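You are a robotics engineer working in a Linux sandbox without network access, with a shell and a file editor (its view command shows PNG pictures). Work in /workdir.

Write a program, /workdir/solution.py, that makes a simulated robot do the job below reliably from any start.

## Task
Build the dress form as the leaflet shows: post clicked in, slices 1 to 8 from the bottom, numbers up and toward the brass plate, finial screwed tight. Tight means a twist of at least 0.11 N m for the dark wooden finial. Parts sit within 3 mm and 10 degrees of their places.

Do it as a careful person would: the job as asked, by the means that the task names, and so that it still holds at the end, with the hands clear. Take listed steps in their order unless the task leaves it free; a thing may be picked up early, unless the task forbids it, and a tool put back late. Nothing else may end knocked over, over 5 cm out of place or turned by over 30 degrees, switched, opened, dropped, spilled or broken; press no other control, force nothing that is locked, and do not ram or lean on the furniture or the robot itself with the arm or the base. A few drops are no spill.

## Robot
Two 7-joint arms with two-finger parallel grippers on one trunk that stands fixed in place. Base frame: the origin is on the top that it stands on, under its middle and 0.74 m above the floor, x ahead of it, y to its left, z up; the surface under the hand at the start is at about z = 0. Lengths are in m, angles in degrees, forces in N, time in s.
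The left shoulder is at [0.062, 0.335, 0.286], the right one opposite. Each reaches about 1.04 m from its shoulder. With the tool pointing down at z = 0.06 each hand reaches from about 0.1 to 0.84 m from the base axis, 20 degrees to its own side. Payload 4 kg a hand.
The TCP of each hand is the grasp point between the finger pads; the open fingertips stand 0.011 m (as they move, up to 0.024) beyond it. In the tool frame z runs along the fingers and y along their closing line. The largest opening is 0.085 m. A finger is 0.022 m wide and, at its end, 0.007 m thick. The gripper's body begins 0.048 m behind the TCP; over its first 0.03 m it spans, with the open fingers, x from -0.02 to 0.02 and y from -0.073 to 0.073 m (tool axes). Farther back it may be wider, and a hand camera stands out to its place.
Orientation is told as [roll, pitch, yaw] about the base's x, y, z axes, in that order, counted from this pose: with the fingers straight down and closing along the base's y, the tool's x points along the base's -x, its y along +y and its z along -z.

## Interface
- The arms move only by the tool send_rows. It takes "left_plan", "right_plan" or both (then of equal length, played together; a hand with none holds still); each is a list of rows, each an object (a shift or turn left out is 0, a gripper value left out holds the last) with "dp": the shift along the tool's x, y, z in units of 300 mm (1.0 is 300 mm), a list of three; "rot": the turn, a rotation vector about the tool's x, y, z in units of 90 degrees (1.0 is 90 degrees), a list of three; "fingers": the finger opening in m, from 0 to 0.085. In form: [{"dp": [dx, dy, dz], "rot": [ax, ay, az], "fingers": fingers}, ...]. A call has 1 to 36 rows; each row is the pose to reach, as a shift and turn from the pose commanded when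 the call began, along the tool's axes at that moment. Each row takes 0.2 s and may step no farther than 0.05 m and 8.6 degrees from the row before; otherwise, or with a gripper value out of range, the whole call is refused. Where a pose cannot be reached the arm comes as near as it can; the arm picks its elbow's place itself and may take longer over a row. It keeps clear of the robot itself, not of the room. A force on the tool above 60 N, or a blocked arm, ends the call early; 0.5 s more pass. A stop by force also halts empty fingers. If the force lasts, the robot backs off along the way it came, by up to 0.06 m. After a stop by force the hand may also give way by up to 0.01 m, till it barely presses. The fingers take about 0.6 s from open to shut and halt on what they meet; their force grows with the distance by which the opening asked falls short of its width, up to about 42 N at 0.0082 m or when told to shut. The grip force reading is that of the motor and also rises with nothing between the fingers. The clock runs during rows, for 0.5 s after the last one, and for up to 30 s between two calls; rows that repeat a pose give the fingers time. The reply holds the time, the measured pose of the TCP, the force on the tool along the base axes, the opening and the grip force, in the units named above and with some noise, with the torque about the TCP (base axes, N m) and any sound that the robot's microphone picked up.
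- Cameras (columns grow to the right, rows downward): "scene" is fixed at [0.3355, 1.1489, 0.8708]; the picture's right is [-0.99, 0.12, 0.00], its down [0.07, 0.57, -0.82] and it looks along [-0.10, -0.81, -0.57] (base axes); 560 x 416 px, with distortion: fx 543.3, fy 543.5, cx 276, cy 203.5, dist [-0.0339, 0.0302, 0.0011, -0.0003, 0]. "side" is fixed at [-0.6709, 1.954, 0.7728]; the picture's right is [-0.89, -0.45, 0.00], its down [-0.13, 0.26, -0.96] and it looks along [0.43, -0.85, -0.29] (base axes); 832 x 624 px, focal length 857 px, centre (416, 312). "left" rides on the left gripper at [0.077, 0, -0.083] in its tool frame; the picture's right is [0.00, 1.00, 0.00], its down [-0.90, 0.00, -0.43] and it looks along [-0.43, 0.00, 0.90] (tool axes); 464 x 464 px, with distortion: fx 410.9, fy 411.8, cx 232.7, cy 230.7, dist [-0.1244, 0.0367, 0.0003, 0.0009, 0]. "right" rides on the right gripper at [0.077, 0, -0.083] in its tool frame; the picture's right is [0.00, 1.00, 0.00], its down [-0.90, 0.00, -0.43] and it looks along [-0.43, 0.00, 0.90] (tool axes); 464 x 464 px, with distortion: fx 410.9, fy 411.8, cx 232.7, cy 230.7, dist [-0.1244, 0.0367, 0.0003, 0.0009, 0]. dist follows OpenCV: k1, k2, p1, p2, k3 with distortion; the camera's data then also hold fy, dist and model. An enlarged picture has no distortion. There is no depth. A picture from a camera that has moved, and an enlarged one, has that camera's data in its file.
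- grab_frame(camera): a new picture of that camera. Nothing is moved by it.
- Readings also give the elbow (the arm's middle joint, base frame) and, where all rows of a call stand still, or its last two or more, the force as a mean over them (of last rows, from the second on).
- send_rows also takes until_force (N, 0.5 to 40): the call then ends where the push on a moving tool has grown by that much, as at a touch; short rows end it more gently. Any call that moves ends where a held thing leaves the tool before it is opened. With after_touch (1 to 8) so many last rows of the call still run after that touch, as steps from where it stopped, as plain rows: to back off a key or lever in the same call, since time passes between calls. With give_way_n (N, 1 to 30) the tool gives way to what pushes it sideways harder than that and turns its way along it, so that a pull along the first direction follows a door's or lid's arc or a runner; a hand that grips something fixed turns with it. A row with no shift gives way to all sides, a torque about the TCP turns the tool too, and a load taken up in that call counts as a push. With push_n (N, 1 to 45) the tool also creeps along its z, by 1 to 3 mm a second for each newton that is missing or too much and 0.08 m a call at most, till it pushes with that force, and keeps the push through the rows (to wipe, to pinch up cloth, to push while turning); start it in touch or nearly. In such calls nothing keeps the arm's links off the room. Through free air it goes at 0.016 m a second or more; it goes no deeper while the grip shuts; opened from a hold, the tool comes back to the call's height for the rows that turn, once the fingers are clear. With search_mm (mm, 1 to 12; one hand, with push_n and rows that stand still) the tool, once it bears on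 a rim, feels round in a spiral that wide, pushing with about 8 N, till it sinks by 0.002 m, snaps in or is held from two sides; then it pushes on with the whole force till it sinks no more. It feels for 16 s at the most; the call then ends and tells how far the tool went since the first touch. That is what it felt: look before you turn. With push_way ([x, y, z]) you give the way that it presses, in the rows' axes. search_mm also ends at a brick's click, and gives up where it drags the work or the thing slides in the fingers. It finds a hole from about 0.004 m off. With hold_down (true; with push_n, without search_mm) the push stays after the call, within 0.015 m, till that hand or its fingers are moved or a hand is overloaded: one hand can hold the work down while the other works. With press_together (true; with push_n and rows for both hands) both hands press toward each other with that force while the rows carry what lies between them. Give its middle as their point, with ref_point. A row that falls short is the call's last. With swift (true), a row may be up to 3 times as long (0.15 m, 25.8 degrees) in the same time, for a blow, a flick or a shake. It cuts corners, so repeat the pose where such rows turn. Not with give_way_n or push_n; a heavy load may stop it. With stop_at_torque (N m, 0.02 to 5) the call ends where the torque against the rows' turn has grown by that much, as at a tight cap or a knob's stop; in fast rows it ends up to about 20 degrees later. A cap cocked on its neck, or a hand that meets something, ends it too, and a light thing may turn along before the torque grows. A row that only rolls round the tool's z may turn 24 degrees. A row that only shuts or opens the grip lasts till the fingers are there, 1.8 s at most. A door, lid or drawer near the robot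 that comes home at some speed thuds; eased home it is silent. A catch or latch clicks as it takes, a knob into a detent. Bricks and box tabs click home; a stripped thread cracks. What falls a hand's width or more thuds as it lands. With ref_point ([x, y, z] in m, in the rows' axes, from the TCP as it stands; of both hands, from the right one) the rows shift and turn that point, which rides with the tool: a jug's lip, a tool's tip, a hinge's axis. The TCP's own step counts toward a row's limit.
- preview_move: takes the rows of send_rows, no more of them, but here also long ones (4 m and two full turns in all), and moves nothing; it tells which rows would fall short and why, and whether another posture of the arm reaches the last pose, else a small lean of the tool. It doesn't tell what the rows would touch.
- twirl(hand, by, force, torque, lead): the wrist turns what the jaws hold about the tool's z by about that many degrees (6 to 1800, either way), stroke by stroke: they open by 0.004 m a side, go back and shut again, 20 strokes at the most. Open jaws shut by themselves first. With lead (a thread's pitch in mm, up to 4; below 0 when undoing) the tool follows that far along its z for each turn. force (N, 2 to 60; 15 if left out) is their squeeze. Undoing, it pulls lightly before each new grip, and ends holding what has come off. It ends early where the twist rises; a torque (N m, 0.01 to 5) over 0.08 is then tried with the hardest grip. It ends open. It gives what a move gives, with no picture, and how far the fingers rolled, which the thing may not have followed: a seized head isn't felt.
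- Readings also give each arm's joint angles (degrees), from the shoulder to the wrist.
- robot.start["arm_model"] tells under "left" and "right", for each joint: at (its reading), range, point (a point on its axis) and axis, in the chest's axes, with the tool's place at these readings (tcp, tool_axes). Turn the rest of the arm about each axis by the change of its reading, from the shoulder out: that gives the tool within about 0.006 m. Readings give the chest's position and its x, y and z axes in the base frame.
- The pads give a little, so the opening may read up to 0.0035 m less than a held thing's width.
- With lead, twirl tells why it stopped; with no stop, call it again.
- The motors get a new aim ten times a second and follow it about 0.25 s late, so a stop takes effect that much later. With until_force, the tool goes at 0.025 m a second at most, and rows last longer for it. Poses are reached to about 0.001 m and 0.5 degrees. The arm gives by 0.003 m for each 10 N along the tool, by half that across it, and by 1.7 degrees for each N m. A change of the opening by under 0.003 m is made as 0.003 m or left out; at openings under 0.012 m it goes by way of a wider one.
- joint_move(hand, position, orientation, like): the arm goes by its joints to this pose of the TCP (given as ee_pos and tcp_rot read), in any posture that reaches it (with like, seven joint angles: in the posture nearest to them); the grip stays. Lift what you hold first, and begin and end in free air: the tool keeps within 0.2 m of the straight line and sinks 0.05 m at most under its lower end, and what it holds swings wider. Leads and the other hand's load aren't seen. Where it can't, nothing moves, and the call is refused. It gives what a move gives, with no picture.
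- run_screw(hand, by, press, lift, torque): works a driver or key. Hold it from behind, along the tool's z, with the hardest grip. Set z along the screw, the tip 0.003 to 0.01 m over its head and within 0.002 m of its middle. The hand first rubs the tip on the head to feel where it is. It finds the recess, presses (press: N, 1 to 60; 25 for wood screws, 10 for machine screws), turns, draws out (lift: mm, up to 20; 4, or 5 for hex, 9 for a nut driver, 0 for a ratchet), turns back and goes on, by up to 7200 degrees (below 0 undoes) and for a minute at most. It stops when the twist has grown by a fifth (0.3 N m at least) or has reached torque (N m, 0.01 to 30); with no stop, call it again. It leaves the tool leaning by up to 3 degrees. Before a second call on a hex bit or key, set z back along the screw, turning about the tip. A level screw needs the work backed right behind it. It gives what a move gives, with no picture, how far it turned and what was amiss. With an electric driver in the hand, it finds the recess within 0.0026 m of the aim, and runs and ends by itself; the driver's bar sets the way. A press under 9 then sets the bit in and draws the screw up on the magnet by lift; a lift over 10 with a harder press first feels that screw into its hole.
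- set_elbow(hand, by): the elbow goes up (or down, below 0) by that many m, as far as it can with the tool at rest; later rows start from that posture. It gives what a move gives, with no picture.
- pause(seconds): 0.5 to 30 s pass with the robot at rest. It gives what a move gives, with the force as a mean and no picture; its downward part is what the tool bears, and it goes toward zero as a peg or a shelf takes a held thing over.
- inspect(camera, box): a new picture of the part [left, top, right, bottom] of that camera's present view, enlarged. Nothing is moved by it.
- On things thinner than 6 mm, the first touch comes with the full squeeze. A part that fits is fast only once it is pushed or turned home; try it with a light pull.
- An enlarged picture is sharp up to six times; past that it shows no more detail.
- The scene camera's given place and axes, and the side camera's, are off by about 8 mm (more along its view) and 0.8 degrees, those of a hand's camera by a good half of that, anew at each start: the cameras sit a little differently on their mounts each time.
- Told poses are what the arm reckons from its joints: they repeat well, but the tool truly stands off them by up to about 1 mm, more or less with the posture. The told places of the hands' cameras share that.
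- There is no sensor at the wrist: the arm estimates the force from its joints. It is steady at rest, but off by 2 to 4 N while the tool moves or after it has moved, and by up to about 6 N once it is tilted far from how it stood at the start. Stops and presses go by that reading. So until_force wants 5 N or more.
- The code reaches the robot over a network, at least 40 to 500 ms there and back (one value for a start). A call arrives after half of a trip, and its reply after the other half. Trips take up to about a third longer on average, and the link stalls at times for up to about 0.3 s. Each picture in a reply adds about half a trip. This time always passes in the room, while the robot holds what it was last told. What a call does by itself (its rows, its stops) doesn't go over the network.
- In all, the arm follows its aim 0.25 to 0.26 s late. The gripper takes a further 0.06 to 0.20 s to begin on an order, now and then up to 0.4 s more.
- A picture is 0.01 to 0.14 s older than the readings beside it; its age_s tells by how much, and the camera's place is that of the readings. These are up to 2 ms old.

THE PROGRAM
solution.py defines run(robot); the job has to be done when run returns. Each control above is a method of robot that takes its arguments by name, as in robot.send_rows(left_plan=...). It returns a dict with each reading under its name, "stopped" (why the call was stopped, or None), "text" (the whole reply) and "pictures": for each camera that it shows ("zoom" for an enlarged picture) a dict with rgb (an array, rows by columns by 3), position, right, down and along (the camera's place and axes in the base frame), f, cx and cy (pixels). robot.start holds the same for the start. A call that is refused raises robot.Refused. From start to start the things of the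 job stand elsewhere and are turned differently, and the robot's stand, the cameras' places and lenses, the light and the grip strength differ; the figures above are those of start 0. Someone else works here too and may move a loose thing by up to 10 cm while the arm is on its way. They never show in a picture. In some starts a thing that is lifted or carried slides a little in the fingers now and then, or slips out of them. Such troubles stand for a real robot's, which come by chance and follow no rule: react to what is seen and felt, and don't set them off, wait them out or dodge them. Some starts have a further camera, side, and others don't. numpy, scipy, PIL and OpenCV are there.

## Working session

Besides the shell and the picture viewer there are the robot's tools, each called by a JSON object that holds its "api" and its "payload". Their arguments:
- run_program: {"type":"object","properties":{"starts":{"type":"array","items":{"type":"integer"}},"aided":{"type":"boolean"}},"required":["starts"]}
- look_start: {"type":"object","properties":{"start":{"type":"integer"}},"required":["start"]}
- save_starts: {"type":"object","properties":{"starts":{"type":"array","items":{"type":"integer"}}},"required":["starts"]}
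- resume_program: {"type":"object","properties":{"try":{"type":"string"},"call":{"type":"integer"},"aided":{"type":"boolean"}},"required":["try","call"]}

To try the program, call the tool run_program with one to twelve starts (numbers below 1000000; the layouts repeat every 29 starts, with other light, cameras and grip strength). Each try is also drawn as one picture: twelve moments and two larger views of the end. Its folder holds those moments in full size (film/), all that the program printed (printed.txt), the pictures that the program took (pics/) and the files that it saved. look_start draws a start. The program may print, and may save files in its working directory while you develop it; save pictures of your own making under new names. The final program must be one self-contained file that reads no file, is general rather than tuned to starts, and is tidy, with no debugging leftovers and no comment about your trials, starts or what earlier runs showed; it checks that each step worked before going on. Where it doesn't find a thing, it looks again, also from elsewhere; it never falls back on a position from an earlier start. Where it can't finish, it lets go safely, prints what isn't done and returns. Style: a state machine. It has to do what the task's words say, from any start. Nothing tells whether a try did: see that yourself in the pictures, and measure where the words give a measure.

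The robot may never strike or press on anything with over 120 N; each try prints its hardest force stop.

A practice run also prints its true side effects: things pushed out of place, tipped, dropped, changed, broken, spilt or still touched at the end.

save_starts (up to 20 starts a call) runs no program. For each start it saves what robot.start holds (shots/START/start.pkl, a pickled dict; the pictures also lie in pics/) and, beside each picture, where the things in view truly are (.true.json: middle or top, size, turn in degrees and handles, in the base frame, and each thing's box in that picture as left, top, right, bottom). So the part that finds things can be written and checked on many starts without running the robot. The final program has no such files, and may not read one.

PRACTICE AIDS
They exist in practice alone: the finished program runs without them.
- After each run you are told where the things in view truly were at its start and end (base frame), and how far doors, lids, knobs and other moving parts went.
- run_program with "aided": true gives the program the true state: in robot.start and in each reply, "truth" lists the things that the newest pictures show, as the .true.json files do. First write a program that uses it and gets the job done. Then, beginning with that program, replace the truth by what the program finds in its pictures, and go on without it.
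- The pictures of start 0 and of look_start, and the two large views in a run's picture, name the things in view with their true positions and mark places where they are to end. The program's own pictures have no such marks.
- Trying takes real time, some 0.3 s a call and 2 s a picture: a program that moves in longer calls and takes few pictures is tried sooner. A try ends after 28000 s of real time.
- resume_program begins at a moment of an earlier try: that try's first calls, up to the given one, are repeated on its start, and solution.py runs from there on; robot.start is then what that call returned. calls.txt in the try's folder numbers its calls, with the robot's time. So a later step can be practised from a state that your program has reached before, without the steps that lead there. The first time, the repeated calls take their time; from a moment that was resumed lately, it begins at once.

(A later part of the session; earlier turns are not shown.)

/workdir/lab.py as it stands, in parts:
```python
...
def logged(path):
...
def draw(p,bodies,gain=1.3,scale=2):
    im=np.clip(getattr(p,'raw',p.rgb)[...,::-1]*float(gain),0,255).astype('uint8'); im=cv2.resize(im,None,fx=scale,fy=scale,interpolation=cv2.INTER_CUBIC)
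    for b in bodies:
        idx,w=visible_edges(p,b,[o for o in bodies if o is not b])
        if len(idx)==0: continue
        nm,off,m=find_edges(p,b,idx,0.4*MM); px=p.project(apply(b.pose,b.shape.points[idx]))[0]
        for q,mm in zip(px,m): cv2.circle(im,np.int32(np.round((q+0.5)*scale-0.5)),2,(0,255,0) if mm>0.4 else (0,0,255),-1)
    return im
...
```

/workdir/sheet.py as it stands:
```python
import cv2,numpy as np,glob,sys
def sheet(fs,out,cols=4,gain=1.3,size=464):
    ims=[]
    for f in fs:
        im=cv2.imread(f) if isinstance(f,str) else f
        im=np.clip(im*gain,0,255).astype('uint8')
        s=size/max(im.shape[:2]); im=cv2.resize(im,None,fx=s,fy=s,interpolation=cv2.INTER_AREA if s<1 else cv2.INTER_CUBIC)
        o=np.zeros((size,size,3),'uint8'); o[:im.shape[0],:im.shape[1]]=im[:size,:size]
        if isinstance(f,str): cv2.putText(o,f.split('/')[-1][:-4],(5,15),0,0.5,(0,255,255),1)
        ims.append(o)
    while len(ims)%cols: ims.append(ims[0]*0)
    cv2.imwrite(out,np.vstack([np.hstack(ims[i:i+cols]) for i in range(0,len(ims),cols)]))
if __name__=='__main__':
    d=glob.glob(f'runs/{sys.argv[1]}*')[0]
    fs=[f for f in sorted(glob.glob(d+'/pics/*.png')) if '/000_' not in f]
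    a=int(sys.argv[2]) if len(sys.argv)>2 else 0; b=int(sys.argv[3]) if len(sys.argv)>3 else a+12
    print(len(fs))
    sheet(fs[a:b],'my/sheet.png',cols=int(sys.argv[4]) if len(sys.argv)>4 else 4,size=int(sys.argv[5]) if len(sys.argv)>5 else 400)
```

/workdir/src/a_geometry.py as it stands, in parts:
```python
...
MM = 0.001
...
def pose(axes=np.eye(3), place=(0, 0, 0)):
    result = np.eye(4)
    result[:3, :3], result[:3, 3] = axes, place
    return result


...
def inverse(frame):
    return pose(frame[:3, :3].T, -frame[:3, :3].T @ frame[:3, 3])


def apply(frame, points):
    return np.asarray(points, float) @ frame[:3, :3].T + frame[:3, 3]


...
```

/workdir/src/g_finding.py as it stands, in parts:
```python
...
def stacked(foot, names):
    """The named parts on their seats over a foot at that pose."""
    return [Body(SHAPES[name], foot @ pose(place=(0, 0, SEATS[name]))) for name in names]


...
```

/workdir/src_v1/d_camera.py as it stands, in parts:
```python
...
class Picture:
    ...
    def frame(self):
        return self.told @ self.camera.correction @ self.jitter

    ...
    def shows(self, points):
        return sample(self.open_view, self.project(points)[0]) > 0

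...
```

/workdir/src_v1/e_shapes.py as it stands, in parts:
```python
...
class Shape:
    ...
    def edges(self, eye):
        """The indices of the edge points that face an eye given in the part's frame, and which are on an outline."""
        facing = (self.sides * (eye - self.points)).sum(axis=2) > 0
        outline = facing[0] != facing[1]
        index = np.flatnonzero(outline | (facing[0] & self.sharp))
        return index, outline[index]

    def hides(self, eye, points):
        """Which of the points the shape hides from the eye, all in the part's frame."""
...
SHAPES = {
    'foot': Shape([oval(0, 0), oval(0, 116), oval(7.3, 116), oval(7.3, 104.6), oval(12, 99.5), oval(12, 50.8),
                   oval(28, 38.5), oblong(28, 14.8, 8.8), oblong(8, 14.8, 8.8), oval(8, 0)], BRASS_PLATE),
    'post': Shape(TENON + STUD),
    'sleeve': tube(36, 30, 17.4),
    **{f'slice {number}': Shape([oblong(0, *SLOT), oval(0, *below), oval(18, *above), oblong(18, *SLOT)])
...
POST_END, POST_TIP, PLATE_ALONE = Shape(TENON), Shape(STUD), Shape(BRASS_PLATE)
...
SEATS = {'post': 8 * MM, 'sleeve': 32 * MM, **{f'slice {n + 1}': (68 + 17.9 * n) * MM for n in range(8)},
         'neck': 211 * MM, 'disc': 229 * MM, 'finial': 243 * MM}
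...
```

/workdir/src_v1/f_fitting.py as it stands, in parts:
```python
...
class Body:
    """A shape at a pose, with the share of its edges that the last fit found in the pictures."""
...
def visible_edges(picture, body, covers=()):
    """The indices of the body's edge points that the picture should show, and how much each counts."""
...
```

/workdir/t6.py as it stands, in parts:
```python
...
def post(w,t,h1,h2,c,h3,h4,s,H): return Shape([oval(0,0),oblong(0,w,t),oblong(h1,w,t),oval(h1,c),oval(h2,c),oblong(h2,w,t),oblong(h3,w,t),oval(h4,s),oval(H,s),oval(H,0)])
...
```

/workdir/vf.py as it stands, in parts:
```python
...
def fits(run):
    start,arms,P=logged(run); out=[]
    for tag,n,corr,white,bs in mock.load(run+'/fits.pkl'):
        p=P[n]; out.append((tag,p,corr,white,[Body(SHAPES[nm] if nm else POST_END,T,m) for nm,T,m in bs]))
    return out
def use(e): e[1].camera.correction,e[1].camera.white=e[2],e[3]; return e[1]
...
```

```bash
cd /workdir && grep -c "no clear way" runs/0{2,3}*/printed.txt | grep -v ":0"; for r in 036_start190; do grep -n -E "STATE|TROUBLE|PLAN" runs/$r/log.txt | grep -B4 -A3 "no clear" | cut -c1-200; done; cat runs/038_start188/printed.txt | tail -20;  grep -n -E "STATE|TROUBLE|PLAN|form at|^top" runs/038_start188/log.txt | sed -n '/PLAN slice 8/,$p' | cut -c1-200
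```

```text
runs/036_start190/printed.txt:3
runs/038_start187/printed.txt:6
226:STATE search slice 1 167
233:STATE choose slice 1 173
234:PLAN slice 1 left lean 5 cost 231 rest [0.501  0.3305 0.    ] [-0.3937  1.     19.9087] 0.074
235:STATE approach slice 1 173
238:TROUBLE slice 1 no clear way for the left arm
239:STATE recover slice 1 175
240:STATE choose slice 1 175
241:PLAN slice 1 left lean 10 cost 377 rest [0.501  0.3305 0.    ] [-0.7843  1.     20.6607] 0.074
242:STATE approach slice 1 175
244:TROUBLE slice 1 no clear way for the left arm
245:STATE recover slice 1 176
246:STATE choose slice 1 176
247:PLAN slice 1 left lean 5 cost 514 rest [0.501  0.3305 0.    ] [-0.3937  1.     19.9087] 0.074
248:STATE approach slice 1 176
250:TROUBLE slice 1 no clear way for the left arm
251:STATE recover slice 1 177
252:STATE choose slice 1 177
253:PLAN slice 1 left lean -15 cost 632 rest [0.501  0.3305 0.    ] [-1.169   1.     21.2668] 0.074
sleeve: the fingers did not get hold of it
sleeve: TEST doubt
slice 1: TEST doubt
slice 2: TEST doubt
slice 3: TEST doubt
slice 3: it was not found
slice 4: TEST doubt
slice 5: TEST doubt
slice 6: TEST doubt
slice 7: TEST doubt
slice 8: TEST doubt
neck: there is no way to take it
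neck: TEST doubt
disc: the form is not seen where it stood
disc: TEST doubt
finial: TEST doubt
The dress form is built.
768:PLAN slice 8 left lean 0 cost 19 rest None [ 0.      0.     21.3964] 0.06
769:STATE approach slice 8 533
774:STATE take slice 8 536
781:STATE carry slice 8 541
787:top 0.77 [-0.8081 -0.2911  0.    ] 0.4
788:STATE thread slice 8 545
795:STATE leave slice 8 550
800:TROUBLE slice 8 TEST doubt
801:STATE recover slice 8 553
802:STATE choose slice 8 553
803:STATE check_form slice 8 553
808:form at [ 0.2411 -0.0408 -0.    ] -92.60356670638348 0.7323766848155868
809:STATE check_seat slice 8 557
814:STATE tick_off slice 8 560
815:STATE choose slice 8 560
828:STATE search neck 570
839:STATE choose neck 580
840:TROUBLE neck there is no way to take it
841:STATE recover neck 580
842:STATE choose neck 580
843:STATE search neck 580
864:STATE choose neck 600
865:PLAN neck right lean 5 cost 25 rest None [ 0.7756 -0.     24.2746] 0.044
866:STATE approach neck 600
871:STATE take neck 603
878:STATE carry neck 608
884:top 0.74 [-0.4698 -0.2872  0.    ] -0.1
885:STATE thread neck 612
892:STATE leave neck 617
897:TROUBLE neck TEST doubt
898:STATE recover neck 620
899:STATE choose neck 620
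900:STATE check_form neck 620
907:form at [ 0.2413 -0.0406  0.    ] -92.56242712576194 0.728314776532535
908:STATE check_seat neck 626
913:STATE tick_off neck 629
914:STATE choose neck 629
926:PLAN disc left lean 0 cost 35 rest None [ 0.      0.     22.9655] 0.048
927:STATE approach disc 638
932:STATE take disc 641
939:STATE carry disc 646
944:top 0.0 [-0.1843  0.8976  0.    ] -0.2
945:TROUBLE disc the form is not seen where it stood
946:STATE recover disc 649
947:STATE put_down disc 649
957:STATE choose disc 656
958:STATE check_form disc 656
966:form at [ 0.2411 -0.0404 -0.    ] -92.62637652398067 0.7195708697427389
967:STATE choose disc 663
968:PLAN disc left lean 0 cost 35 rest None [ 0.      0.     22.9655] 0.048
969:STATE approach disc 663
977:STATE take disc 669
984:STATE carry disc 674
990:top 0.73 [-0.3969  0.1167  0.    ] -0.0
991:STATE thread disc 678
998:STATE leave disc 683
1003:TROUBLE disc TEST doubt
1004:STATE recover disc 686
1005:STATE choose disc 686
1006:STATE check_form disc 686
1012:form at [ 0.2411 -0.0409 -0.    ] -92.60190432918859 0.735439253433742
1013:STATE check_seat disc 691
1018:STATE tick_off disc 694
1019:STATE choose disc 694
1031:PLAN finial right lean -50 cost 1 rest None [-10.6475   0.      31.3343] 0.044
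1032:STATE approach finial 703
1040:STATE take finial 709
1047:STATE carry finial 714
1054:top 0.67 [-1.0473  0.1565  0.    ] 0.2
1055:STATE thread finial 719
1062:STATE leave finial 724
1067:TROUBLE finial TEST doubt
1068:STATE recover finial 727
1069:STATE choose finial 727
1070:STATE check_form finial 727
1077:form at [ 0.2411 -0.0405 -0.    ] -92.64339630267744 0.722790984359522
1078:STATE check_seat finial 733
1083:STATE tick_off finial 736
1084:STATE choose finial 736
1085:STATE screw_on finial 736
1101:STATE tighten finial 750
1112:STATE finish finial 759
```

```bash
cd /workdir && sed -n '939,946p;984,991p;1085,1112p' runs/038_start188/log.txt | sed -E "s/ q \[[^]]*\]//; s/  +/ /g; s/'push_way': \[[^]]*\],?//" | cut -c1-420; cat sh2.py; sed -n '/^def find_post_top/,/^def /p' src/g_finding.py
```

```text
STATE carry disc 646
 647 joint l 1327.8 [0.273, -0.0476, 0.286] [-0.1, 0.1, -11.6] F [0.2, 1.9, -1.0] w 0.032 40.1 dq 1 
 648 inspect l [147, 210, 328, 391] pic 248
in hand 0.87 [-0.125 0.1852 -0.4773] [ 0.044 -0.0334 0.0128]
 649 inspect l [158, 89, 315, 246] pic 249
top 0.0 [-0.1843 0.8976 0. ] -0.2
TROUBLE disc the form is not seen where it stood
STATE recover disc 649
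STATE carry disc 674
 675 joint l 1381.7 [0.4571, -0.1013, 0.247] [-3.0, 2.2, 61.2] F [1.4, 2.9, -1.4] w 0.0312 40.1 dq 1 
 676 joint l 1384.1 [0.2644, -0.0147, 0.2887] [0.2, -0.3, 47.4] F [1.0, 2.1, -0.8] w 0.0312 40.1 dq 1 
 677 inspect l [147, 207, 328, 389] pic 256
in hand 0.89 [-0.0648 -0.2875 -0.5058] [0.1621 0.0879 0.0675]
 678 inspect l [156, 83, 314, 241] pic 257
top 0.73 [-0.3969 0.1167 0. ] -0.0
STATE thread disc 678
STATE screw_on finial 736
 737 send_ l 1494.4 [0.1879, -0.0128, 0.3173] [-26.2, 36.5, 106.2] F [-1.2, 3.4, -2.0] w 0.0452 0.1 
 738 joint l 1498.0 [0.2412, -0.0405, 0.3454] [0.0, 0.0, 117.6] F [1.5, 1.8, -1.1] w 0.0452 0.0 dq 1 
 739 inspect l [162, 143, 310, 291] pic 276
SEATED finial 0.79 0.79 [-0.1861 -0.9585 0.4761] [-0.8947 1.5375 -0.2082]
 740 send_ l 1501.8 [0.2409, -0.0413, 0.2754] [-0.1, -0.1, 117.6] F [1.0, 2.5, 1.3] w 0.0452 0.0 {'until_force': 7.0} 
 741 twirl l 1538.6 [0.2411, -0.0408, 0.2742] [0.0, -0.3, -62.8] F [0.5, 2.5, -1.0] w 0.04 0.1 {'by': 540, 'force': 20, 'torque': 0.14, 'lead': 4} ['fingers rolled: 540.0', 'strokes: 4']
 742 send_ l 1543.1 [0.2409, -0.0414, 0.2743] [0.1, 0.0, 83.9] F [1.0, 1.9, -0.9] w 0.0396 0.0 
 743 twirl l 1578.8 [0.2412, -0.0413, 0.2728] [0.3, 0.0, -96.4] F [1.8, 1.2, -1.6] w 0.0408 0.1 {'by': 540, 'force': 20, 'torque': 0.14, 'lead': 4} ['fingers rolled: 540.0', 'strokes: 4']
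 744 send_ l 1583.8 [0.2405, -0.0416, 0.272] [0.2, 0.1, 79.6] F [0.6, 1.3, -0.5] w 0.0408 0.1 
 745 twirl l 1619.6 [0.2407, -0.0412, 0.2707] [0.3, 0.1, -100.8] F [0.7, 3.3, -2.1] w 0.0408 0.0 {'by': 540, 'force': 20, 'torque': 0.14, 'lead': 4} ['fingers rolled: 540.0', 'strokes: 4']
 746 send_ l 1624.7 [0.2404, -0.0412, 0.2712] [0.3, 0.1, 74.7] F [1.9, 2.7, -1.0] w 0.0408 0.1 
 747 twirl l 1661.5 [0.2407, -0.0406, 0.2697] [0.5, -0.2, -105.6] F [0.1, 2.5, -1.5] w 0.0404 0.1 {'by': 540, 'force': 20, 'torque': 0.14, 'lead': 4} ['fingers rolled: 540.0', 'strokes: 4']
 748 send_ l 1666.7 [0.2416, -0.0417, 0.2701] [0.3, -0.1, 69.2] F [1.2, 0.9, -1.3] w 0.0404 0.1 
 749 twirl l 1721.8 [0.2398, -0.0422, 0.2713] [0.0, -0.1, -166.1] F [1.7, 3.1, -0.3] w 0.0396 0.0 {'by': 540.0, 'force': 20, 'torque': 0.14, 'lead': 4} ['fingers rolled: 411.0', 'strokes: 7', 'stopped: the twist at the wrist rose to the torque asked for']
 750 send_ l 1724.6 [0.2404, -0.0409, 0.2688] [-0.2, 0.0, 110.9] F [1.6, 1.6, -0.1] w 0.0396 0.0 
STATE tighten finial 750
 751 send_ l 1725.9 [0.2389, -0.0417, 0.2692] [0.0, 0.0, 110.8] F [-1.9, 0.3, 0.8] w 0.0276 41.8 
 752 send_ l 1727.6 [0.2381, -0.0433, 0.2691] [-0.1, 0.4, 110.8] F [-4.1, 2.2, 15.0] w 0.0276 40.7 {'push_n': 15.0, } 
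 753 send_ l 1729.2 [0.2422, -0.0403, 0.2683] [-0.3, 0.3, 99.2] F [2.0, 8.1, 14.6] w 0.0276 40.6 {'push_n': 15.0, } 
 754 send_ l 1731.4 [0.2425, -0.0391, 0.2682] [-0.1, 0.3, 99.2] F [1.6, 1.6, 0.2] w 0.0404 0.2 
 755 twirl l 1742.9 [0.2426, -0.0391, 0.2683] [-0.1, 0.3, 97.2] F [2.8, 0.7, -0.1] w 0.0396 0.0 {'by': 30, 'force': 20, 'torque': 0.14, 'lead': 4} ['fingers rolled: 0.0', 'strokes: 2', 'stopped: the twist at the wrist rose to the torque asked for']
 756 send_ l 1743.8 [0.2425, -0.0402, 0.2679] [-0.1, 0.2, 104.3] F [1.9, 2.4, 0.4] w 0.0396 0.1 
 757 send_ l 1744.9 [0.2424, -0.0402, 0.2679] [-0.1, 0.3, 104.3] F [2.0, 2.4, 0.5] w 0.0456 0.1 
 758 send_ l 1746.5 [0.2416, -0.0396, 0.3381] [-0.1, 0.3, 104.3] F [0.6, 1.3, -0.5] w 0.0456 0.1 
 759 inspect l [164, 141, 313, 290] pic 277
SEATED finial 0.81 0.81 [ 0.9983 2.0574 -0.6175] [-1.064 3.2026 -0.6744]
STATE finish finial 759
import sys,glob
from PIL import Image, ImageDraw
def sheet(run,lo,hi,out,W=300,cols=5):
    ps=[p for p in sorted(glob.glob(f'/workdir/runs/{run}/pics/*.png'),key=lambda p:int(p.split('/')[-1].split('_')[0])) if lo<=int(p.split('/')[-1].split('_')[0])<=hi and 'zoom' in p]
    rows=(len(ps)+cols-1)//cols
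    S=Image.new('RGB',(W*cols,W*rows),'black'); d=ImageDraw.Draw(S)
    for i,p in enumerate(ps):
        im=Image.open(p).convert('RGB'); im.thumbnail((W,W)); x=(i%cols)*W; y=(i//cols)*W
        S.paste(im,(x,y)); d.text((x+4,y+4),p.split('/')[-1],fill='yellow')
    S.save(out); print(len(ps))
if __name__=='__main__': sheet(sys.argv[1],int(sys.argv[2]),int(sys.argv[3]),sys.argv[4])
def find_post_top(picture, foot, built, held):
    """The standing post, fitted from many places about where a foot at that pose has it; its tip counts the most."""
    fits = []
    for shift in [0 * X, *2.5 * MM * direction(np.arange(0, 360, 60)), *5 * MM * direction(np.arange(0, 360, 30))]:
        post, *covers = *stacked(shifted(foot, shift), built), held
        fit(post, [picture], (0.005, 0.005, 1e-5, 0.05, 0.05, 3), NARROWING[2:], covers)
        post.match = np.sqrt(post.match * fit(Body(POST_TIP, post.pose), [picture], FIXED, (0.4,), covers).match)
        fits.append(post)
    return max(fits, key=lambda post: post.match)


def find_seated(name, frame, picture, covers):
```

```bash
cd /workdir && cat vf.py; cat > t59.py <<'EOF'
from lab import *
run='runs/038_start188'; start,arms,P=logged(run)
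ims=[cv2.resize(np.clip(P[i].raw[...,::-1]*1.3,0,255).astype('uint8'),(450,450)) for i in (248,249,256,257)]
cv2.imwrite('my/t59.png',np.hstack(ims))
EOF
python t59.py; sed -n '/^def stacked/,/^def /p' src/*.py; grep -n "POST_TIP\|POST_END" src/*.py
```

```text
"""vf.py run start first count [tag]: draw logged fits"""
from lab import *
import sys
def fits(run):
    start,arms,P=logged(run); out=[]
    for tag,n,corr,white,bs in mock.load(run+'/fits.pkl'):
        p=P[n]; out.append((tag,p,corr,white,[Body(SHAPES[nm] if nm else POST_END,T,m) for nm,T,m in bs]))
    return out
def use(e): e[1].camera.correction,e[1].camera.white=e[2],e[3]; return e[1]
if __name__=='__main__':
    F=[e for e in fits(f'runs/{sys.argv[1]}_start{sys.argv[2]}') if len(sys.argv)<6 or e[0] in sys.argv[5].split(',')]; a=int(sys.argv[3]); ims=[]
    for e in F[a:][:int(sys.argv[4])]:
        im=draw(use(e),e[4],gain=1.2); cv2.putText(im,f'{e[0]} {e[1].n} {e[4][0].match:.2f}',(8,36),0,1.2,(0,255,255),2); ims.append(im)
    sheet(ims,'my/sheet.png',cols=min(len(ims),5),size=380 if len(ims)>3 else 500,gain=1); print(len(F))
def stacked(foot, names):
    """The named parts on their seats over a foot at that pose."""
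    return [Body(SHAPES[name], foot @ pose(place=(0, 0, SEATS[name]))) for name in names]


def find_foot(picture, built):
src/e_shapes.py:103:POST_END, POST_TIP, PLATE_ALONE = Shape(TENON), Shape(STUD), Shape(BRASS_PLATE)
src/g_finding.py:171:        post.match = np.sqrt(post.match * fit(Body(POST_TIP, post.pose), [picture], FIXED, (0.4,), covers).match)
src/g_finding.py:234:                          for end in (COLLAR, POST_TIP)]) ** 0.5)
src/k_job.py:82:        tool, shape = self.arm.tool, POST_END if self.name == 'post' else self.shape
```

View /workdir/my/t59.png

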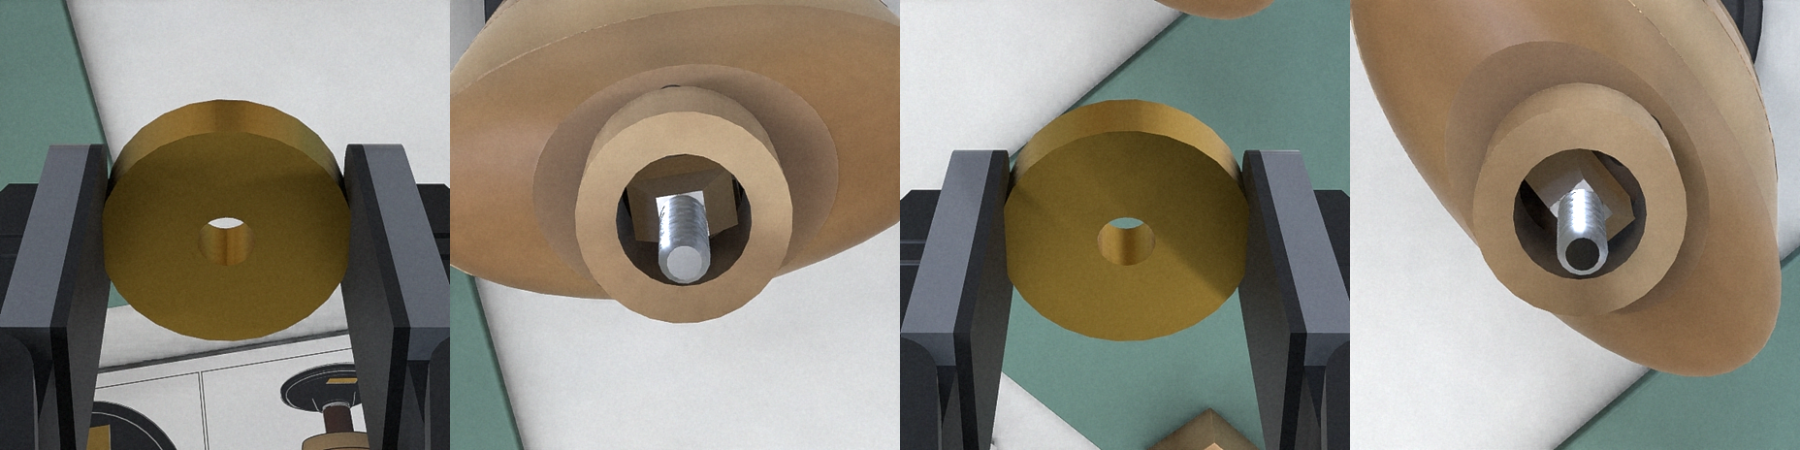

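```bash
cd /workdir && cat src/f_fitting.py; sed -n 60,132p src/e_shapes.py; grep -h "^top" runs/03[4-8]*/log.txt | awk '{print $2}' | sort -n | head -12 | tr '\n' ' '
```

```text
# --------------------------------------------------------------------------------------------------------------
# Fitting shapes to the edges in pictures
# --------------------------------------------------------------------------------------------------------------

EDGE_NOISE = 0.35 * MM
NARROWING = (4, 3, 2, 1.4, 1, 0.7, 0.5, 0.4)

# How far a fit may shift a thing along the three axes, and turn it about them.
FREE = (0.03, 0.03, 0.03, 30, 30, 30)
LEVEL = (0.03, 0.03, 1e-5, 0.01, 0.01, 30)
FIXED = (1e-6,) * 6
JITTER = (0.0005, 0.0005, 0.001, 0.04, 0.04, 0.04)
MOUNT = (0.006, 0.006, 0.008, 0.6, 0.6, 0.6)


@dataclass(eq=False)
class Body:
    """A shape at a pose, with the share of its edges that the last fit found in the pictures."""
    shape: Shape
    pose: np.ndarray
    match: float = 0.0

    @property
    def middle(self):
        return apply(self.pose, self.shape.middle)

    @property
    def tilt(self):
        return angle_between(self.pose[:3, 2], Z)

    @property
    def solids(self):
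        return [Solid(self.pose @ block.frame, block.half, block.rounding) for block in self.shape.blocks]


def visible_edges(picture, body, covers=()):
    """The indices of the body's edge points that the picture should show, and how much each counts."""
    eye, shape = picture.frame[:3, 3], body.shape
    index, outline = shape.edges(apply(inverse(body.pose), eye))
    points = apply(body.pose, shape.points[index])
    seen = picture.shows(points)
    for cover in (body, *covers):
        back = inverse(cover.pose)
        seen[seen] = ~cover.shape.hides(apply(back, eye), apply(back, points[seen]))
    index, outline = index[seen], outline[seen]
    across = np.linalg.norm(np.cross(unit(points[seen] - eye), shape.tangents[index] @ body.pose[:3, :3].T), axis=1)
    return index, across * shape.spans[index] / MM * np.where(outline, 1, 0.6)


def find_edges(picture, body, index, reach):
    """For each edge point: its normal in the picture, the offset (pixels) of the likeliest edge, and its clarity."""
    points = body.shape.points[index]
    pixels, depths = picture.project(apply(body.pose, points))
    run = unit(picture.project(apply(body.pose, points + MM * body.shape.tangents[index]))[0] - pixels)
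    normals = run[:, ::-1] * (1, -1)
    width = max(reach * picture.focal / depths.mean(), 1.5)
    stride = max(width / 10, 1)
    offsets = stride * np.arange(-int(2 * width / stride) - 3, int(2 * width / stride) + 4)
    lines = pixels[:, None] + offsets[:, None] * normals[:, None]
    profile = sum(sample(picture.rgb, lines + side * run[:, None]) for side in (-2, 0, 2)) / 3
    step, mean = profile[:, 2:] - profile[:, :-2], (profile[:, 2:] + profile[:, :-2]) / 2 + 12
    shade = (step * unit(mean)).sum(axis=2, keepdims=True)
    slope = np.hypot(shade[..., 0], 3 * np.linalg.norm(step - shade * unit(mean), axis=2))
    contrast = (slope / np.linalg.norm(mean, axis=2))[:, 1:-1]
    before, here, after = slope[:, :-2], slope[:, 1:-1], slope[:, 2:]
    peak = (here >= before) & (here > after) & (sample(picture.open_view, lines[:, 2:-2]) > 0)
    spots = offsets[2:-2] + stride * peak * (after - before) / np.maximum(4 * here - 2 * before - 2 * after, 1e-6)
    merit = peak * contrast ** 2 / (contrast ** 2 + 0.06 ** 2) * np.exp(-0.5 * (spots / width) ** 2)
    rows, best = np.arange(len(pixels)), merit.argmax(axis=1)
    return normals, spots[rows, best], merit[rows, best]


def nudged(frame, change):
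    return frame @ pose(from_rotation_vector(change[3:]), change[:3])


def levers(points, pulls):
    """How edge points move along their pulls, per metre of shift and per degree of turn about the origin."""
    return np.hstack([pulls, np.radians(np.cross(points, pulls))])


def fit(body, pictures, play=FREE, reaches=NARROWING, covers=(), calibrate=None, about=None):
    """Move the body till its edges lie on those in the pictures; the reaches (mm) narrow the search step by step.
    The play counts about the given pose, or else about the body's middle and along the base's axes.
    Each of several pictures may sit a little off its told place; a camera to calibrate may move on its mount."""
    jitter = JITTER if len(pictures) > 1 else FIXED
    stiffness = 1 / np.concatenate([play, MOUNT if calibrate else FIXED, *[jitter] * len(pictures)]) ** 2
    frames = [np.eye(4), calibrate.correction if calibrate else np.eye(4), *(p.jitter for p in pictures)]
    total = np.array([np.append(frame[:3, 3], rotation_vector(frame[:3, :3])) for frame in frames])
    anchor = inverse(body.pose) @ (pose(place=body.middle) if about is None else about)
    for reach in np.array(reaches) * MM:
        pivot = body.pose @ anchor
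        rows, misses, merits, found, expected = [], [], [], 0.0, 8.0
        for number, picture in enumerate(pictures, 2):
            index, weights = visible_edges(picture, body, covers)
            if len(index) < 4:
                continue
            normals, offsets, merit = find_edges(picture, body, index, reach)
            points = apply(body.pose, body.shape.points[index])
            local = apply(inverse(picture.frame), points)
            pulls = np.column_stack([normals, -(normals * local[:, :2]).sum(axis=1) / local[:, 2]])
            row = np.zeros((len(index), *total.shape))
            row[:, 0] = levers(apply(inverse(pivot), points), pulls @ picture.frame[:3, :3].T @ pivot[:3, :3])
            row[:, number] = -levers(local, pulls)
            row[:, 1] = row[:, number] * (picture.camera is calibrate)
            rows.append(row.reshape(len(index), -1))
            misses.append(offsets * local[:, 2] / picture.focal)
            merits.append(merit * weights * min(1, 120 / weights.sum()))
            found, expected = found + merit @ weights, expected + weights.sum()
        body.match = found / expected
        if not rows:
            break
        rows, misses, merits = np.vstack(rows), np.concatenate(misses), np.concatenate(merits)
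        change = np.zeros(total.size)
        for _ in range(4):
            trust = merits / (1 + ((misses - rows @ change) / (0.5 * reach)) ** 2) / max(EDGE_NOISE, reach) ** 2
            change = np.linalg.solve((rows.T * trust) @ rows + np.diag(stiffness),
                                     rows.T @ (trust * misses) - stiffness * total.ravel())
        change = change.reshape(total.shape)
        total += change
        body.pose = nudged(pivot, change[0]) @ inverse(anchor)
        if calibrate:
            calibrate.correction = nudged(calibrate.correction, change[1])
        for picture, step in zip(pictures, change[2:]):
            picture.jitter = nudged(picture.jitter, step)
    for picture in pictures:
        picture.jitter = np.eye(4)
    return body
    def edges(self, eye):
        """The indices of the edge points that face an eye given in the part's frame, and which are on an outline."""
        facing = (self.sides * (eye - self.points)).sum(axis=2) > 0
        outline = facing[0] != facing[1]
        index = np.flatnonzero(outline | (facing[0] & self.sharp))
        return index, outline[index]

    def hides(self, eye, points):
        """Which of the points the shape hides from the eye, all in the part's frame."""
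        front = ((eye - self.quads[:, 0]) * self.normals).sum(axis=1) > 1e-6
        corners, normals, sights = self.quads[front] - eye, self.normals[front], points - eye
        walls = np.cross(corners, np.roll(corners, -1, axis=1))
        within = (sights @ walls.reshape(-1, 3).T).reshape(len(points), len(corners), 4).max(axis=2) <= 0
        behind = sights @ normals.T < (corners[:, 0] * normals).sum(axis=1) - 0.15 * MM
        return (within & behind).any(axis=1)


def tube(height, outer, bore):
    return Shape([oval(0, bore), oval(0, outer), oval(height, outer), oval(height, bore)])


SLOT, BAR = (15.0, 9.2), (13.7, 7.9)
TENON = [oval(0, 0), oblong(0, *BAR), oblong(20, *BAR), oval(20, 29.8), oval(23.8, 29.8), oblong(23.8, *BAR)]
STUD = [oblong(214.4, *BAR), oblong(220.5, 6.1, 6.1), oval(220.5, 5.9), oval(237.2, 5.9), oval(238.2, 4),
        oval(238.2, 0)]
BRASS_PLATE = [oblong(13, 0, 0, 37.2), oblong(13.1, 34, 13.8, 37.2), oblong(13.1, 0, 0, 37.2)]
BODY_CUTS = [(86, 54, 0), (90, 58, -1), (80, 52, -1), (62, 43, 0), (66, 46, 1.5), (78, 56, 4), (82, 54, 3), (92, 44, 0),
             (44, 34, 0)]
SHAPES = {
    'foot': Shape([oval(0, 0), oval(0, 116), oval(7.3, 116), oval(7.3, 104.6), oval(12, 99.5), oval(12, 50.8),
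                   oval(28, 38.5), oblong(28, 14.8, 8.8), oblong(8, 14.8, 8.8), oval(8, 0)], BRASS_PLATE),
    'post': Shape(TENON + STUD),
    'sleeve': tube(36, 30, 17.4),
    **{f'slice {number}': Shape([oblong(0, *SLOT), oval(0, *below), oval(18, *above), oblong(18, *SLOT)])
       for number, (below, above) in enumerate(zip(BODY_CUTS, BODY_CUTS[1:]), 1)},
    'neck': tube(18, 28, 17.4),
    'disc': tube(8, 32, 7.2),
    'finial': Shape([oval(0, 6.6), oval(0, 18), oval(12, 18), oval(16.4, 28), oval(28.4, 27.4), oval(34.2, 8),
                     oval(34.2, 0), oval(14, 0), oval(14, 6.6)]),
    'holder': Shape([oval(0, 0), oblong(0, 50, 45), oblong(23, 50, 45), oblong(23, 15.5, 9.5), oblong(3, 15.5, 9.5),
                     oval(3, 0)]),
}
COLLAR = Shape([oval(20, 20), oval(20, 29.8), oval(23.8, 29.8), oval(23.8, 20)])
POST_END, POST_TIP, PLATE_ALONE = Shape(TENON), Shape(STUD), Shape(BRASS_PLATE)
COLOURS = {name: {'sleeve': 'dark', 'finial': 'dark', 'disc': 'brass'}.get(name, 'pale')
           for name in SHAPES if name not in ('foot', 'post')}
ROUND = ('sleeve', 'neck', 'disc', 'finial')
REVERSIBLE = ('sleeve', 'neck', 'disc')
PLATE = np.array([0, -37.2, 13.1]) * MM
TENON_IN_HOLDER = 4 * MM

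# The leaflet's order, with the height of each part's underside over that of the foot. The finial's seat is the start
# of the thread, from which it is screwed down on the disc.
SEATS = {'post': 8 * MM, 'sleeve': 32 * MM, **{f'slice {n + 1}': (68 + 17.9 * n) * MM for n in range(8)},
         'neck': 211 * MM, 'disc': 229 * MM, 'finial': 243 * MM}
THREAD_LENGTH, THREAD_PITCH = 6 * MM, 1 * MM
POST_TOP = SEATS['post'] + SHAPES['post'].height

DIGITS = np.array([[[cell == '#' for cell in digit] for digit in line.split()] for line in """
    ....##..  ..####..  ..####..  ...####.  .######.  ..####..  .######.  ..####..
    ..####..  .######.  .######.  ..#####.  .######.  .######.  .######.  .######.
    ..####..  .######.  .######.  ..#####.  .###....  .###.##.  ....###.  .##..##.
    ...###..  .##..##.  .##..##.  ..#####.  .##.....  .##..##.  ....###.  .##..##.
    ...###..  .##..##.  ....###.  ..#####.  .######.  .##.....  ....##..  .######.
    ...###..  ....###.  ...####.  .##.###.  .######.  .#####..  ...###..  ..####..
    ...###..  ....##..  ...####.  .##.###.  .##..##.  .######.  ...###..  .######.
    ...###..  ...###..  ....###.  .##.###.  .....##.  .##..##.  ...##...  .##..##.
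    ...###..  ..###...  .##..##.  .##.###.  .##..##.  .##..##.  ..###...  .##..##.
    ...###..  ..##....  .##..##.  #######.  .##..##.  .##..##.  ..###...  .##..##.
    ...###..  .####...  .######.  .######.  .######.  .######.  ..##....  .######.
    ...###..  .######.  .######.  ....###.  .######.  .######.  ..##....  .######.
    ...###..  .######.  ..####..  ....###.  ..####..  ..####..  ..##....  ..####..
""".strip().splitlines()], float).transpose(1, 0, 2)
0.0 0.08 0.57 0.58 0.59 0.59 0.6 0.6 0.62 0.62 0.62 0.63 
```

```bash
cd /workdir && cat > t60.py <<'EOF'
from lab import *
from vf import fits, use
import glob as G
run='runs/038_start188'; F=fits(run)
names=list(SEATS)
for i,e in enumerate(F):
    if e[0]=='top' and e[1].n in (249,257):
        p=use(e); post=e[4][0]; held=F[i-1][4][0]
        foot=post.pose@pose(place=(0,0,-SEATS['post']))
        covers=stacked(foot,names[1:names.index('disc')])+[held]
        for nm,sh in (('post',SHAPES['post']),('tip',POST_TIP)):
            b=Body(sh,post.pose)
            print(p.n,nm,len(visible_edges(p,b,[])[0]),[len(visible_edges(p,b,[c])[0]) for c in covers],len(visible_edges(p,b,covers)[0]))
        print('open view at tip', p.shows(apply(post.pose,(0,0,0.238))), p.open_view.mean())
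        cv2.imwrite(f'my/ov{p.n}.png',np.hstack([draw(p,[post]+covers,scale=1),np.repeat(np.uint8(p.open_view>0)[...,None]*255,3,2)]))
EOF
python t60.py; grep -H "^top 0.0" runs/03[4-8]*/log.txt; cat src/d_camera.py
```

```text
249 post 0 [0, 0, 0, 0, 0, 0, 0, 0, 0, 0, 0] 0
249 tip 42 [42, 42, 42, 42, 42, 42, 42, 42, 42, 42, 42] 42
open view at tip True 0.9743051426872771
257 post 334 [295, 259, 246, 231, 217, 204, 189, 177, 162, 285, 334] 155
257 tip 175 [175, 175, 175, 175, 175, 175, 175, 175, 175, 174, 175] 174
open view at tip True 0.9743051426872771
runs/037_start186/log.txt:top 0.08 [ 1.8235 -0.8813  0.    ] -0.0
runs/038_start188/log.txt:top 0.0 [-0.1843  0.8976  0.    ] -0.2


# --------------------------------------------------------------------------------------------------------------
# Cameras and pictures
# --------------------------------------------------------------------------------------------------------------

def told_frame(data):
    axes = np.column_stack([data['right'], data['down'], data['along']])
    return pose(Rotation.from_matrix(axes).as_matrix(), data['position'])


class Camera:
    """A hand's camera. Its correction is the calibrated pose on the mount, in the frame that the robot tells."""

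    def __init__(self, arm):
        self.arm, self.lens = arm, arm.link.readings['pictures'][arm.name]
        self.told_mount = inverse(arm.tool) @ told_frame(self.lens)
        self.correction = np.eye(4)
        self.white = np.ones(3)

    @property
    def mount(self):
        return self.told_mount @ self.correction

    def viewpoint(self, point, distance, axes):
        """The tool pose with these axes from which the camera has the point in the middle of its picture."""
        return pose(axes, point - axes @ apply(self.mount, (0, 0, distance)))

    def shoot(self, point=None, radius=None):
        """A picture without distortion: of the whole view, or enlarged about a point."""
        size = self.lens['rgb'].shape[0]
        box = np.array([0, 0, size, size])
        if point is not None:
            local = apply(inverse(self.arm.tool @ self.mount), point)
            slope = local[:2] / max(local[2], 0.01)
            middle = self.lens['f'] * slope * (1 + self.lens['dist'][0] * min(slope @ slope, 0.6))
            half = np.clip(self.lens['f'] * radius / max(local[2], 0.01), 36, size / 2)
            middle = np.clip(middle + (self.lens['cx'], self.lens['cy']), half, size - half)
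            box = np.concatenate([middle - half, middle + half])
        reply = self.arm.link.call('inspect', camera=self.arm.name, box=[int(round(edge)) for edge in box])
        return Picture(reply['pictures']['zoom'], self, self.arm.opening)

    def balance(self, picture):
        """Take the colour of the table, which fills most of a picture from high up, for white."""
        levels = np.log(picture.rgb[picture.open_view > 0] + 2)
        self.white = np.exp(np.median(levels - levels[:, 1:2], axis=0) + np.median(levels[:, 1]))


class Picture:
    def __init__(self, data, camera, opening):
        self.camera, self.told = camera, told_frame(data)
        self.tool = self.told @ inverse(camera.told_mount)
        self.focal, self.centre = data['f'], np.array([data['cx'], data['cy']])
        self.rgb = cv2.GaussianBlur(np.asarray(data['rgb'], np.float32), (0, 0), 0.9)
        self.jitter = np.eye(4)
        self.open_view = np.zeros(self.rgb.shape[:2], np.uint8)
        self.open_view[3:-3, 3:-3] = 1
        balls = hand_balls(opening)
        centres, depths = self.project(apply(self.tool, balls[:, :3]))
        for centre, depth, radius in zip(centres, depths, balls[:, 3]):
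            if depth > 2 * radius:
                cv2.circle(self.open_view, np.int32(centre), int(self.focal * (radius + 2 * MM) / depth), 0, -1)

    @property
    def frame(self):
        return self.told @ self.camera.correction @ self.jitter

    def project(self, points):
        """Pixels and depths of points."""
        local = apply(inverse(self.frame), points)
        return self.centre + self.focal * local[..., :2] / np.maximum(local[..., 2:], 0.005), local[..., 2]

    def rays(self, pixels):
        slope = (np.asarray(pixels, float) - self.centre) / self.focal
        return unit(np.concatenate([slope, np.ones_like(slope[..., :1])], axis=-1) @ self.frame[:3, :3].T)

    def on_level(self, pixels, height):
        """Where the rays through the pixels come down to that height."""
        rays, eye = self.rays(pixels), self.frame[:3, 3]
        return eye + rays * ((eye[2] - height) / np.maximum(-rays[..., 2], 0.05))[..., None]

    def level(self, height):
        """For each pixel, the point that it shows at that height."""
        return self.on_level(np.stack(np.meshgrid(*map(np.arange, self.open_view.shape[::-1])), axis=2), height)

    def shows(self, points):
        return sample(self.open_view, self.project(points)[0]) > 0

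    @cached_property
    def colours(self):
        """Masks by colour: wood or brass, each of these alone, the boards' green and the foot's black."""
        red, green, blue = np.moveaxis(np.log((self.rgb + 2) / self.camera.white), 2, 0)
        rosy, yellow = red - green, green - blue
        warm = (rosy > 0.085) | ((yellow > 0.18) & (rosy > -0.06))
        brass, dark = warm & (yellow > 0.25 + 1.5 * np.maximum(rosy, 0.1)), warm & (yellow < rosy - 0.04)
        masks = {'warm': warm, 'brass': brass, 'dark': dark, 'pale': warm & ~brass & ~dark, 'green': rosy < -0.13,
                 'black': (green < -0.6) & ~warm & (rosy > -0.13)}
        return {name: mask & (self.open_view > 0) for name, mask in masks.items()}


def sample(image, pixels):
    """An image's values at pixels given in an array of any shape."""
    flat = np.clip(pixels, -9999, 9999).astype(np.float32).reshape(-1, 2)
    rows = np.resize(flat, (len(flat) // 512 + 1, 512, 2))
    values = cv2.remap(image, rows, None, cv2.INTER_LINEAR)
    return values.reshape(-1, *image.shape[2:])[:len(flat)].reshape(pixels.shape[:-1] + image.shape[2:])
```

```bash
cd /workdir && sed -n 1,60p src/e_shapes.py; cat >> t60.py <<'EOF'
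for i,e in enumerate(F):
    if e[0]=='top' and e[1].n==249:
        p=use(e); post=e[4][0]; S=SHAPES['post']; eye=apply(inverse(post.pose),p.frame[:3,3]); idx,_=S.edges(eye); pts=S.points[idx]
        print(eye,len(idx),p.shows(apply(post.pose,pts)).sum(),S.hides(eye,pts).sum())
        front=((eye-S.quads[:,0])*S.normals).sum(axis=1)>1e-6
        corners,normals,sights=S.quads[front]-eye,S.normals[front],pts-eye
        walls=np.cross(corners,np.roll(corners,-1,axis=1))
        within=(sights@walls.reshape(-1,3).T).reshape(len(pts),len(corners),4).max(axis=2)<=0
        behind=sights@normals.T<(corners[:,0]*normals).sum(axis=1)-0.15*MM
        c=(within&behind).sum(axis=0); k=np.argsort(-c)[:3]
        for j in k: print(c[j],(corners[j]+eye)*1000,normals[j])
EOF
python t60.py
```

```text
# --------------------------------------------------------------------------------------------------------------
# The shapes of the parts. A part's frame has its origin in the middle of its underside, z up along the post and
# x along the slot; the brass plate and the numbers lie toward -y. The rings of a shape are given in millimetres.
# --------------------------------------------------------------------------------------------------------------

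AROUND = np.radians(np.arange(0, 360, 9))
CIRCLE = np.column_stack([np.cos(AROUND), np.sin(AROUND)])
SQUARE = CIRCLE / np.abs(CIRCLE).max(axis=1, keepdims=True)


def oval(z, length, width=None, forward=0.0, outline=CIRCLE):
    points = outline * (length / 2, (length if width is None else width) / 2) - (0, forward)
    return np.column_stack([points, np.full(len(points), z)]) * MM


def oblong(z, length, width, forward=0.0):
    return oval(z, length, width, forward, SQUARE)


def block_about(rings):
    points = np.vstack(rings)
    low, high = points.min(axis=0), points.max(axis=0)
    middle, half = (low + high) / 2, (high - low) / 2
    cornered = (np.abs(points - middle) > 0.95 * half).all(axis=1).any()
    return Solid(pose(place=middle), half, 0.0 if cornered else half[:2].min())


class Shape:
    """Surfaces, each drawn through a list of rings that runs up its outside, and the edges that they may show."""

    def __init__(self, *surfaces):
        self.rings = np.array(surfaces[0])
        quads, edges = [], []
        for rings in map(np.array, surfaces):
            rings = np.concatenate([rings, rings[:1]])
            ahead = np.roll(rings, -1, axis=1)
            corners = np.stack([rings[:-1], ahead[:-1], ahead[1:], rings[1:]], axis=2)
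            normals = unit(np.cross(corners[:, :, 2] - corners[:, :, 0], corners[:, :, 3] - corners[:, :, 1]))
            quads.append(np.concatenate([corners, normals[:, :, None]], axis=2).reshape(-1, 5, 3))
            edges += [np.stack([rings[:-1], ahead[:-1], normals, np.roll(normals, 1, axis=0)], axis=2),
                      np.stack([rings[:-1], rings[1:], normals, np.roll(normals, 1, axis=1)], axis=2)]
        quads = np.concatenate(quads)
        self.quads, self.normals = quads[:, :4], quads[:, 4]
        start, end, left, right = np.concatenate([e.reshape(-1, 4, 3) for e in edges]).transpose(1, 0, 2)
        length, bend = np.linalg.norm(end - start, axis=1), (left * right).sum(axis=1)
        real = (bend < 0.9999) & (length > 0) & left.any(axis=1) & right.any(axis=1)
        counts = np.ceil(length / (4 * MM)).astype(int) * real
        index = np.repeat(np.arange(len(counts)), counts)
        share = np.concatenate([(np.arange(count) + 0.5) / count for count in counts])[:, None]
        self.points, self.tangents = start[index] + share * (end - start)[index], unit(end - start)[index]
        self.sides, self.sharp = np.stack([left[index], right[index]]), bend[index] < 0.8
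        self.spans = length[index] / counts[index]
        low, high = self.rings.min(axis=(0, 1)), self.rings.max(axis=(0, 1))
        self.middle, self.half, self.height = (low + high) / 2, (high - low) / 2, high[2]
        self.taper = max(np.ptp(self.rings[1, :, 1]) - np.ptp(self.rings[2, :, 1]), 0.0)
        self.blocks = [block_about(pair) for pair in zip(self.rings, self.rings[1:]) if pair[1][0, 2] > pair[0][0, 2]]

    def edges(self, eye):
249 post 0 [0, 0, 0, 0, 0, 0, 0, 0, 0, 0, 0] 0
249 tip 42 [42, 42, 42, 42, 42, 42, 42, 42, 42, 42, 42] 42
open view at tip True 0.9743051426872771
257 post 334 [295, 259, 246, 231, 217, 204, 189, 177, 162, 285, 334] 155
257 tip 175 [175, 175, 175, 175, 175, 175, 175, 175, 175, 174, 175] 174
open view at tip True 0.9743051426872771
[-0.005  -0.0395  0.3545] 421 380 101
12 [[ -6.85    -3.95    23.8   ]
 [ -4.9768  -3.95    23.8   ]
 [ -4.9768  -3.95   214.4   ]
 [ -6.85    -3.95   214.4   ]] [-0. -1.  0.]
11 [[  4.9768  -3.95    23.8   ]
 [  6.85    -3.95    23.8   ]
 [  6.85    -3.95   214.4   ]
 [  4.9768  -3.95   214.4   ]] [ 0. -1.  0.]
6 [[-10.5359 -10.5359  23.8   ]
 [ -8.758  -12.0544  23.8   ]
 [ -4.9768  -3.95    23.8   ]
 [ -6.85    -3.95    23.8   ]] [0. 0. 1.]
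```

```bash
cd /workdir && cat >> t60.py <<'EOF'
        b=Body(S,post.pose)
        print(len(visible_edges(p,b,[])[0]))
        W=apply(post.pose,pts); seen=p.shows(W); back=inverse(post.pose)
        print(S.hides(eye,pts[seen]).sum(), S.hides(eye,apply(back,W[seen])).sum(), np.abs(apply(back,W)-pts).max())
        print(post.pose, post.pose[:3,:3]@post.pose[:3,:3].T-np.eye(3))
EOF
python t60.py | tail -12; sed -n 1,90p src/a_geometry.py
```

```text
6 [[-10.5359 -10.5359  23.8   ]
 [ -8.758  -12.0544  23.8   ]
 [ -4.9768  -3.95    23.8   ]
 [ -6.85    -3.95    23.8   ]] [0. 0. 1.]
0
90 380 0.013555820115379952
[[-0.0325  0.9643  0.      0.2406]
 [-0.9244 -0.0292  0.     -0.0401]
 [ 0.     -0.      0.9711  0.0103]
 [ 0.      0.      0.      1.    ]] [[-0.069   0.002   0.    ]
 [ 0.002  -0.1446 -0.    ]
 [ 0.     -0.     -0.0569]]
"""Builds the dress form: post, sleeve, slices 1 to 8, neck, disc and finial.

The hands' cameras find the parts by fitting their shapes to the edges in the pictures. A planner chooses the hand and
the grasp for each part, by way of a rest on the table where it has to be turned over or taken anew. The state machine
in Job, at the end of the file, carries the parts one by one, checks each step, and recovers from those that fail.
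"""
import itertools
import re
from contextlib import suppress
from dataclasses import dataclass
from functools import cached_property

import cv2
import numpy as np
from scipy import ndimage
from scipy.sparse.csgraph import dijkstra
from scipy.spatial.transform import Rotation

# --------------------------------------------------------------------------------------------------------------
# Geometry. Lengths are in metres, angles in degrees, poses are 4 x 4 matrices in the base frame.
# --------------------------------------------------------------------------------------------------------------

MM = 0.001
FAR = 0.15
X, Y, Z = np.eye(3)
TOOL_DOWN = np.diag([-1.0, 1.0, -1.0])


class Trouble(Exception):
    """A step did not work out."""


class NoWay(Trouble):
    """The arm has no clear way to where it should go."""


class Refusal(Trouble):
    """The robot refused a call; it has not moved."""


def unit(v):
    return v / np.maximum(np.linalg.norm(v, axis=-1, keepdims=True), 1e-12)


def turn(axis, degrees):
    """Rotation matrices about an axis, for one angle or an array of them."""
    angle = np.radians(degrees)[..., None, None]
    cross = np.cross(np.eye(3), axis)
    return np.eye(3) + np.sin(angle) * cross + (1 - np.cos(angle)) * (cross @ cross)


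def pose(axes=np.eye(3), place=(0, 0, 0)):
    result = np.eye(4)
    result[:3, :3], result[:3, 3] = axes, place
    return result


def shifted(frame, by):
    return pose(place=by) @ frame


def inverse(frame):
    return pose(frame[:3, :3].T, -frame[:3, :3].T @ frame[:3, 3])


def apply(frame, points):
    return np.asarray(points, float) @ frame[:3, :3].T + frame[:3, 3]


def rotation_vector(axes):
    return Rotation.from_matrix(axes).as_rotvec(degrees=True)


def from_rotation_vector(vector):
    return Rotation.from_rotvec(vector, degrees=True).as_matrix()


def angle_between(a, b):
    return float(np.degrees(np.arccos(np.clip(unit(a) @ unit(b), -1, 1))))


def swing_onto(old, new):
    """The least turn that brings one direction onto another."""
    return turn(unit(np.cross(old, new)), angle_between(old, new))


def heading(vector):
    return float(np.degrees(np.arctan2(vector[1], vector[0])))
```

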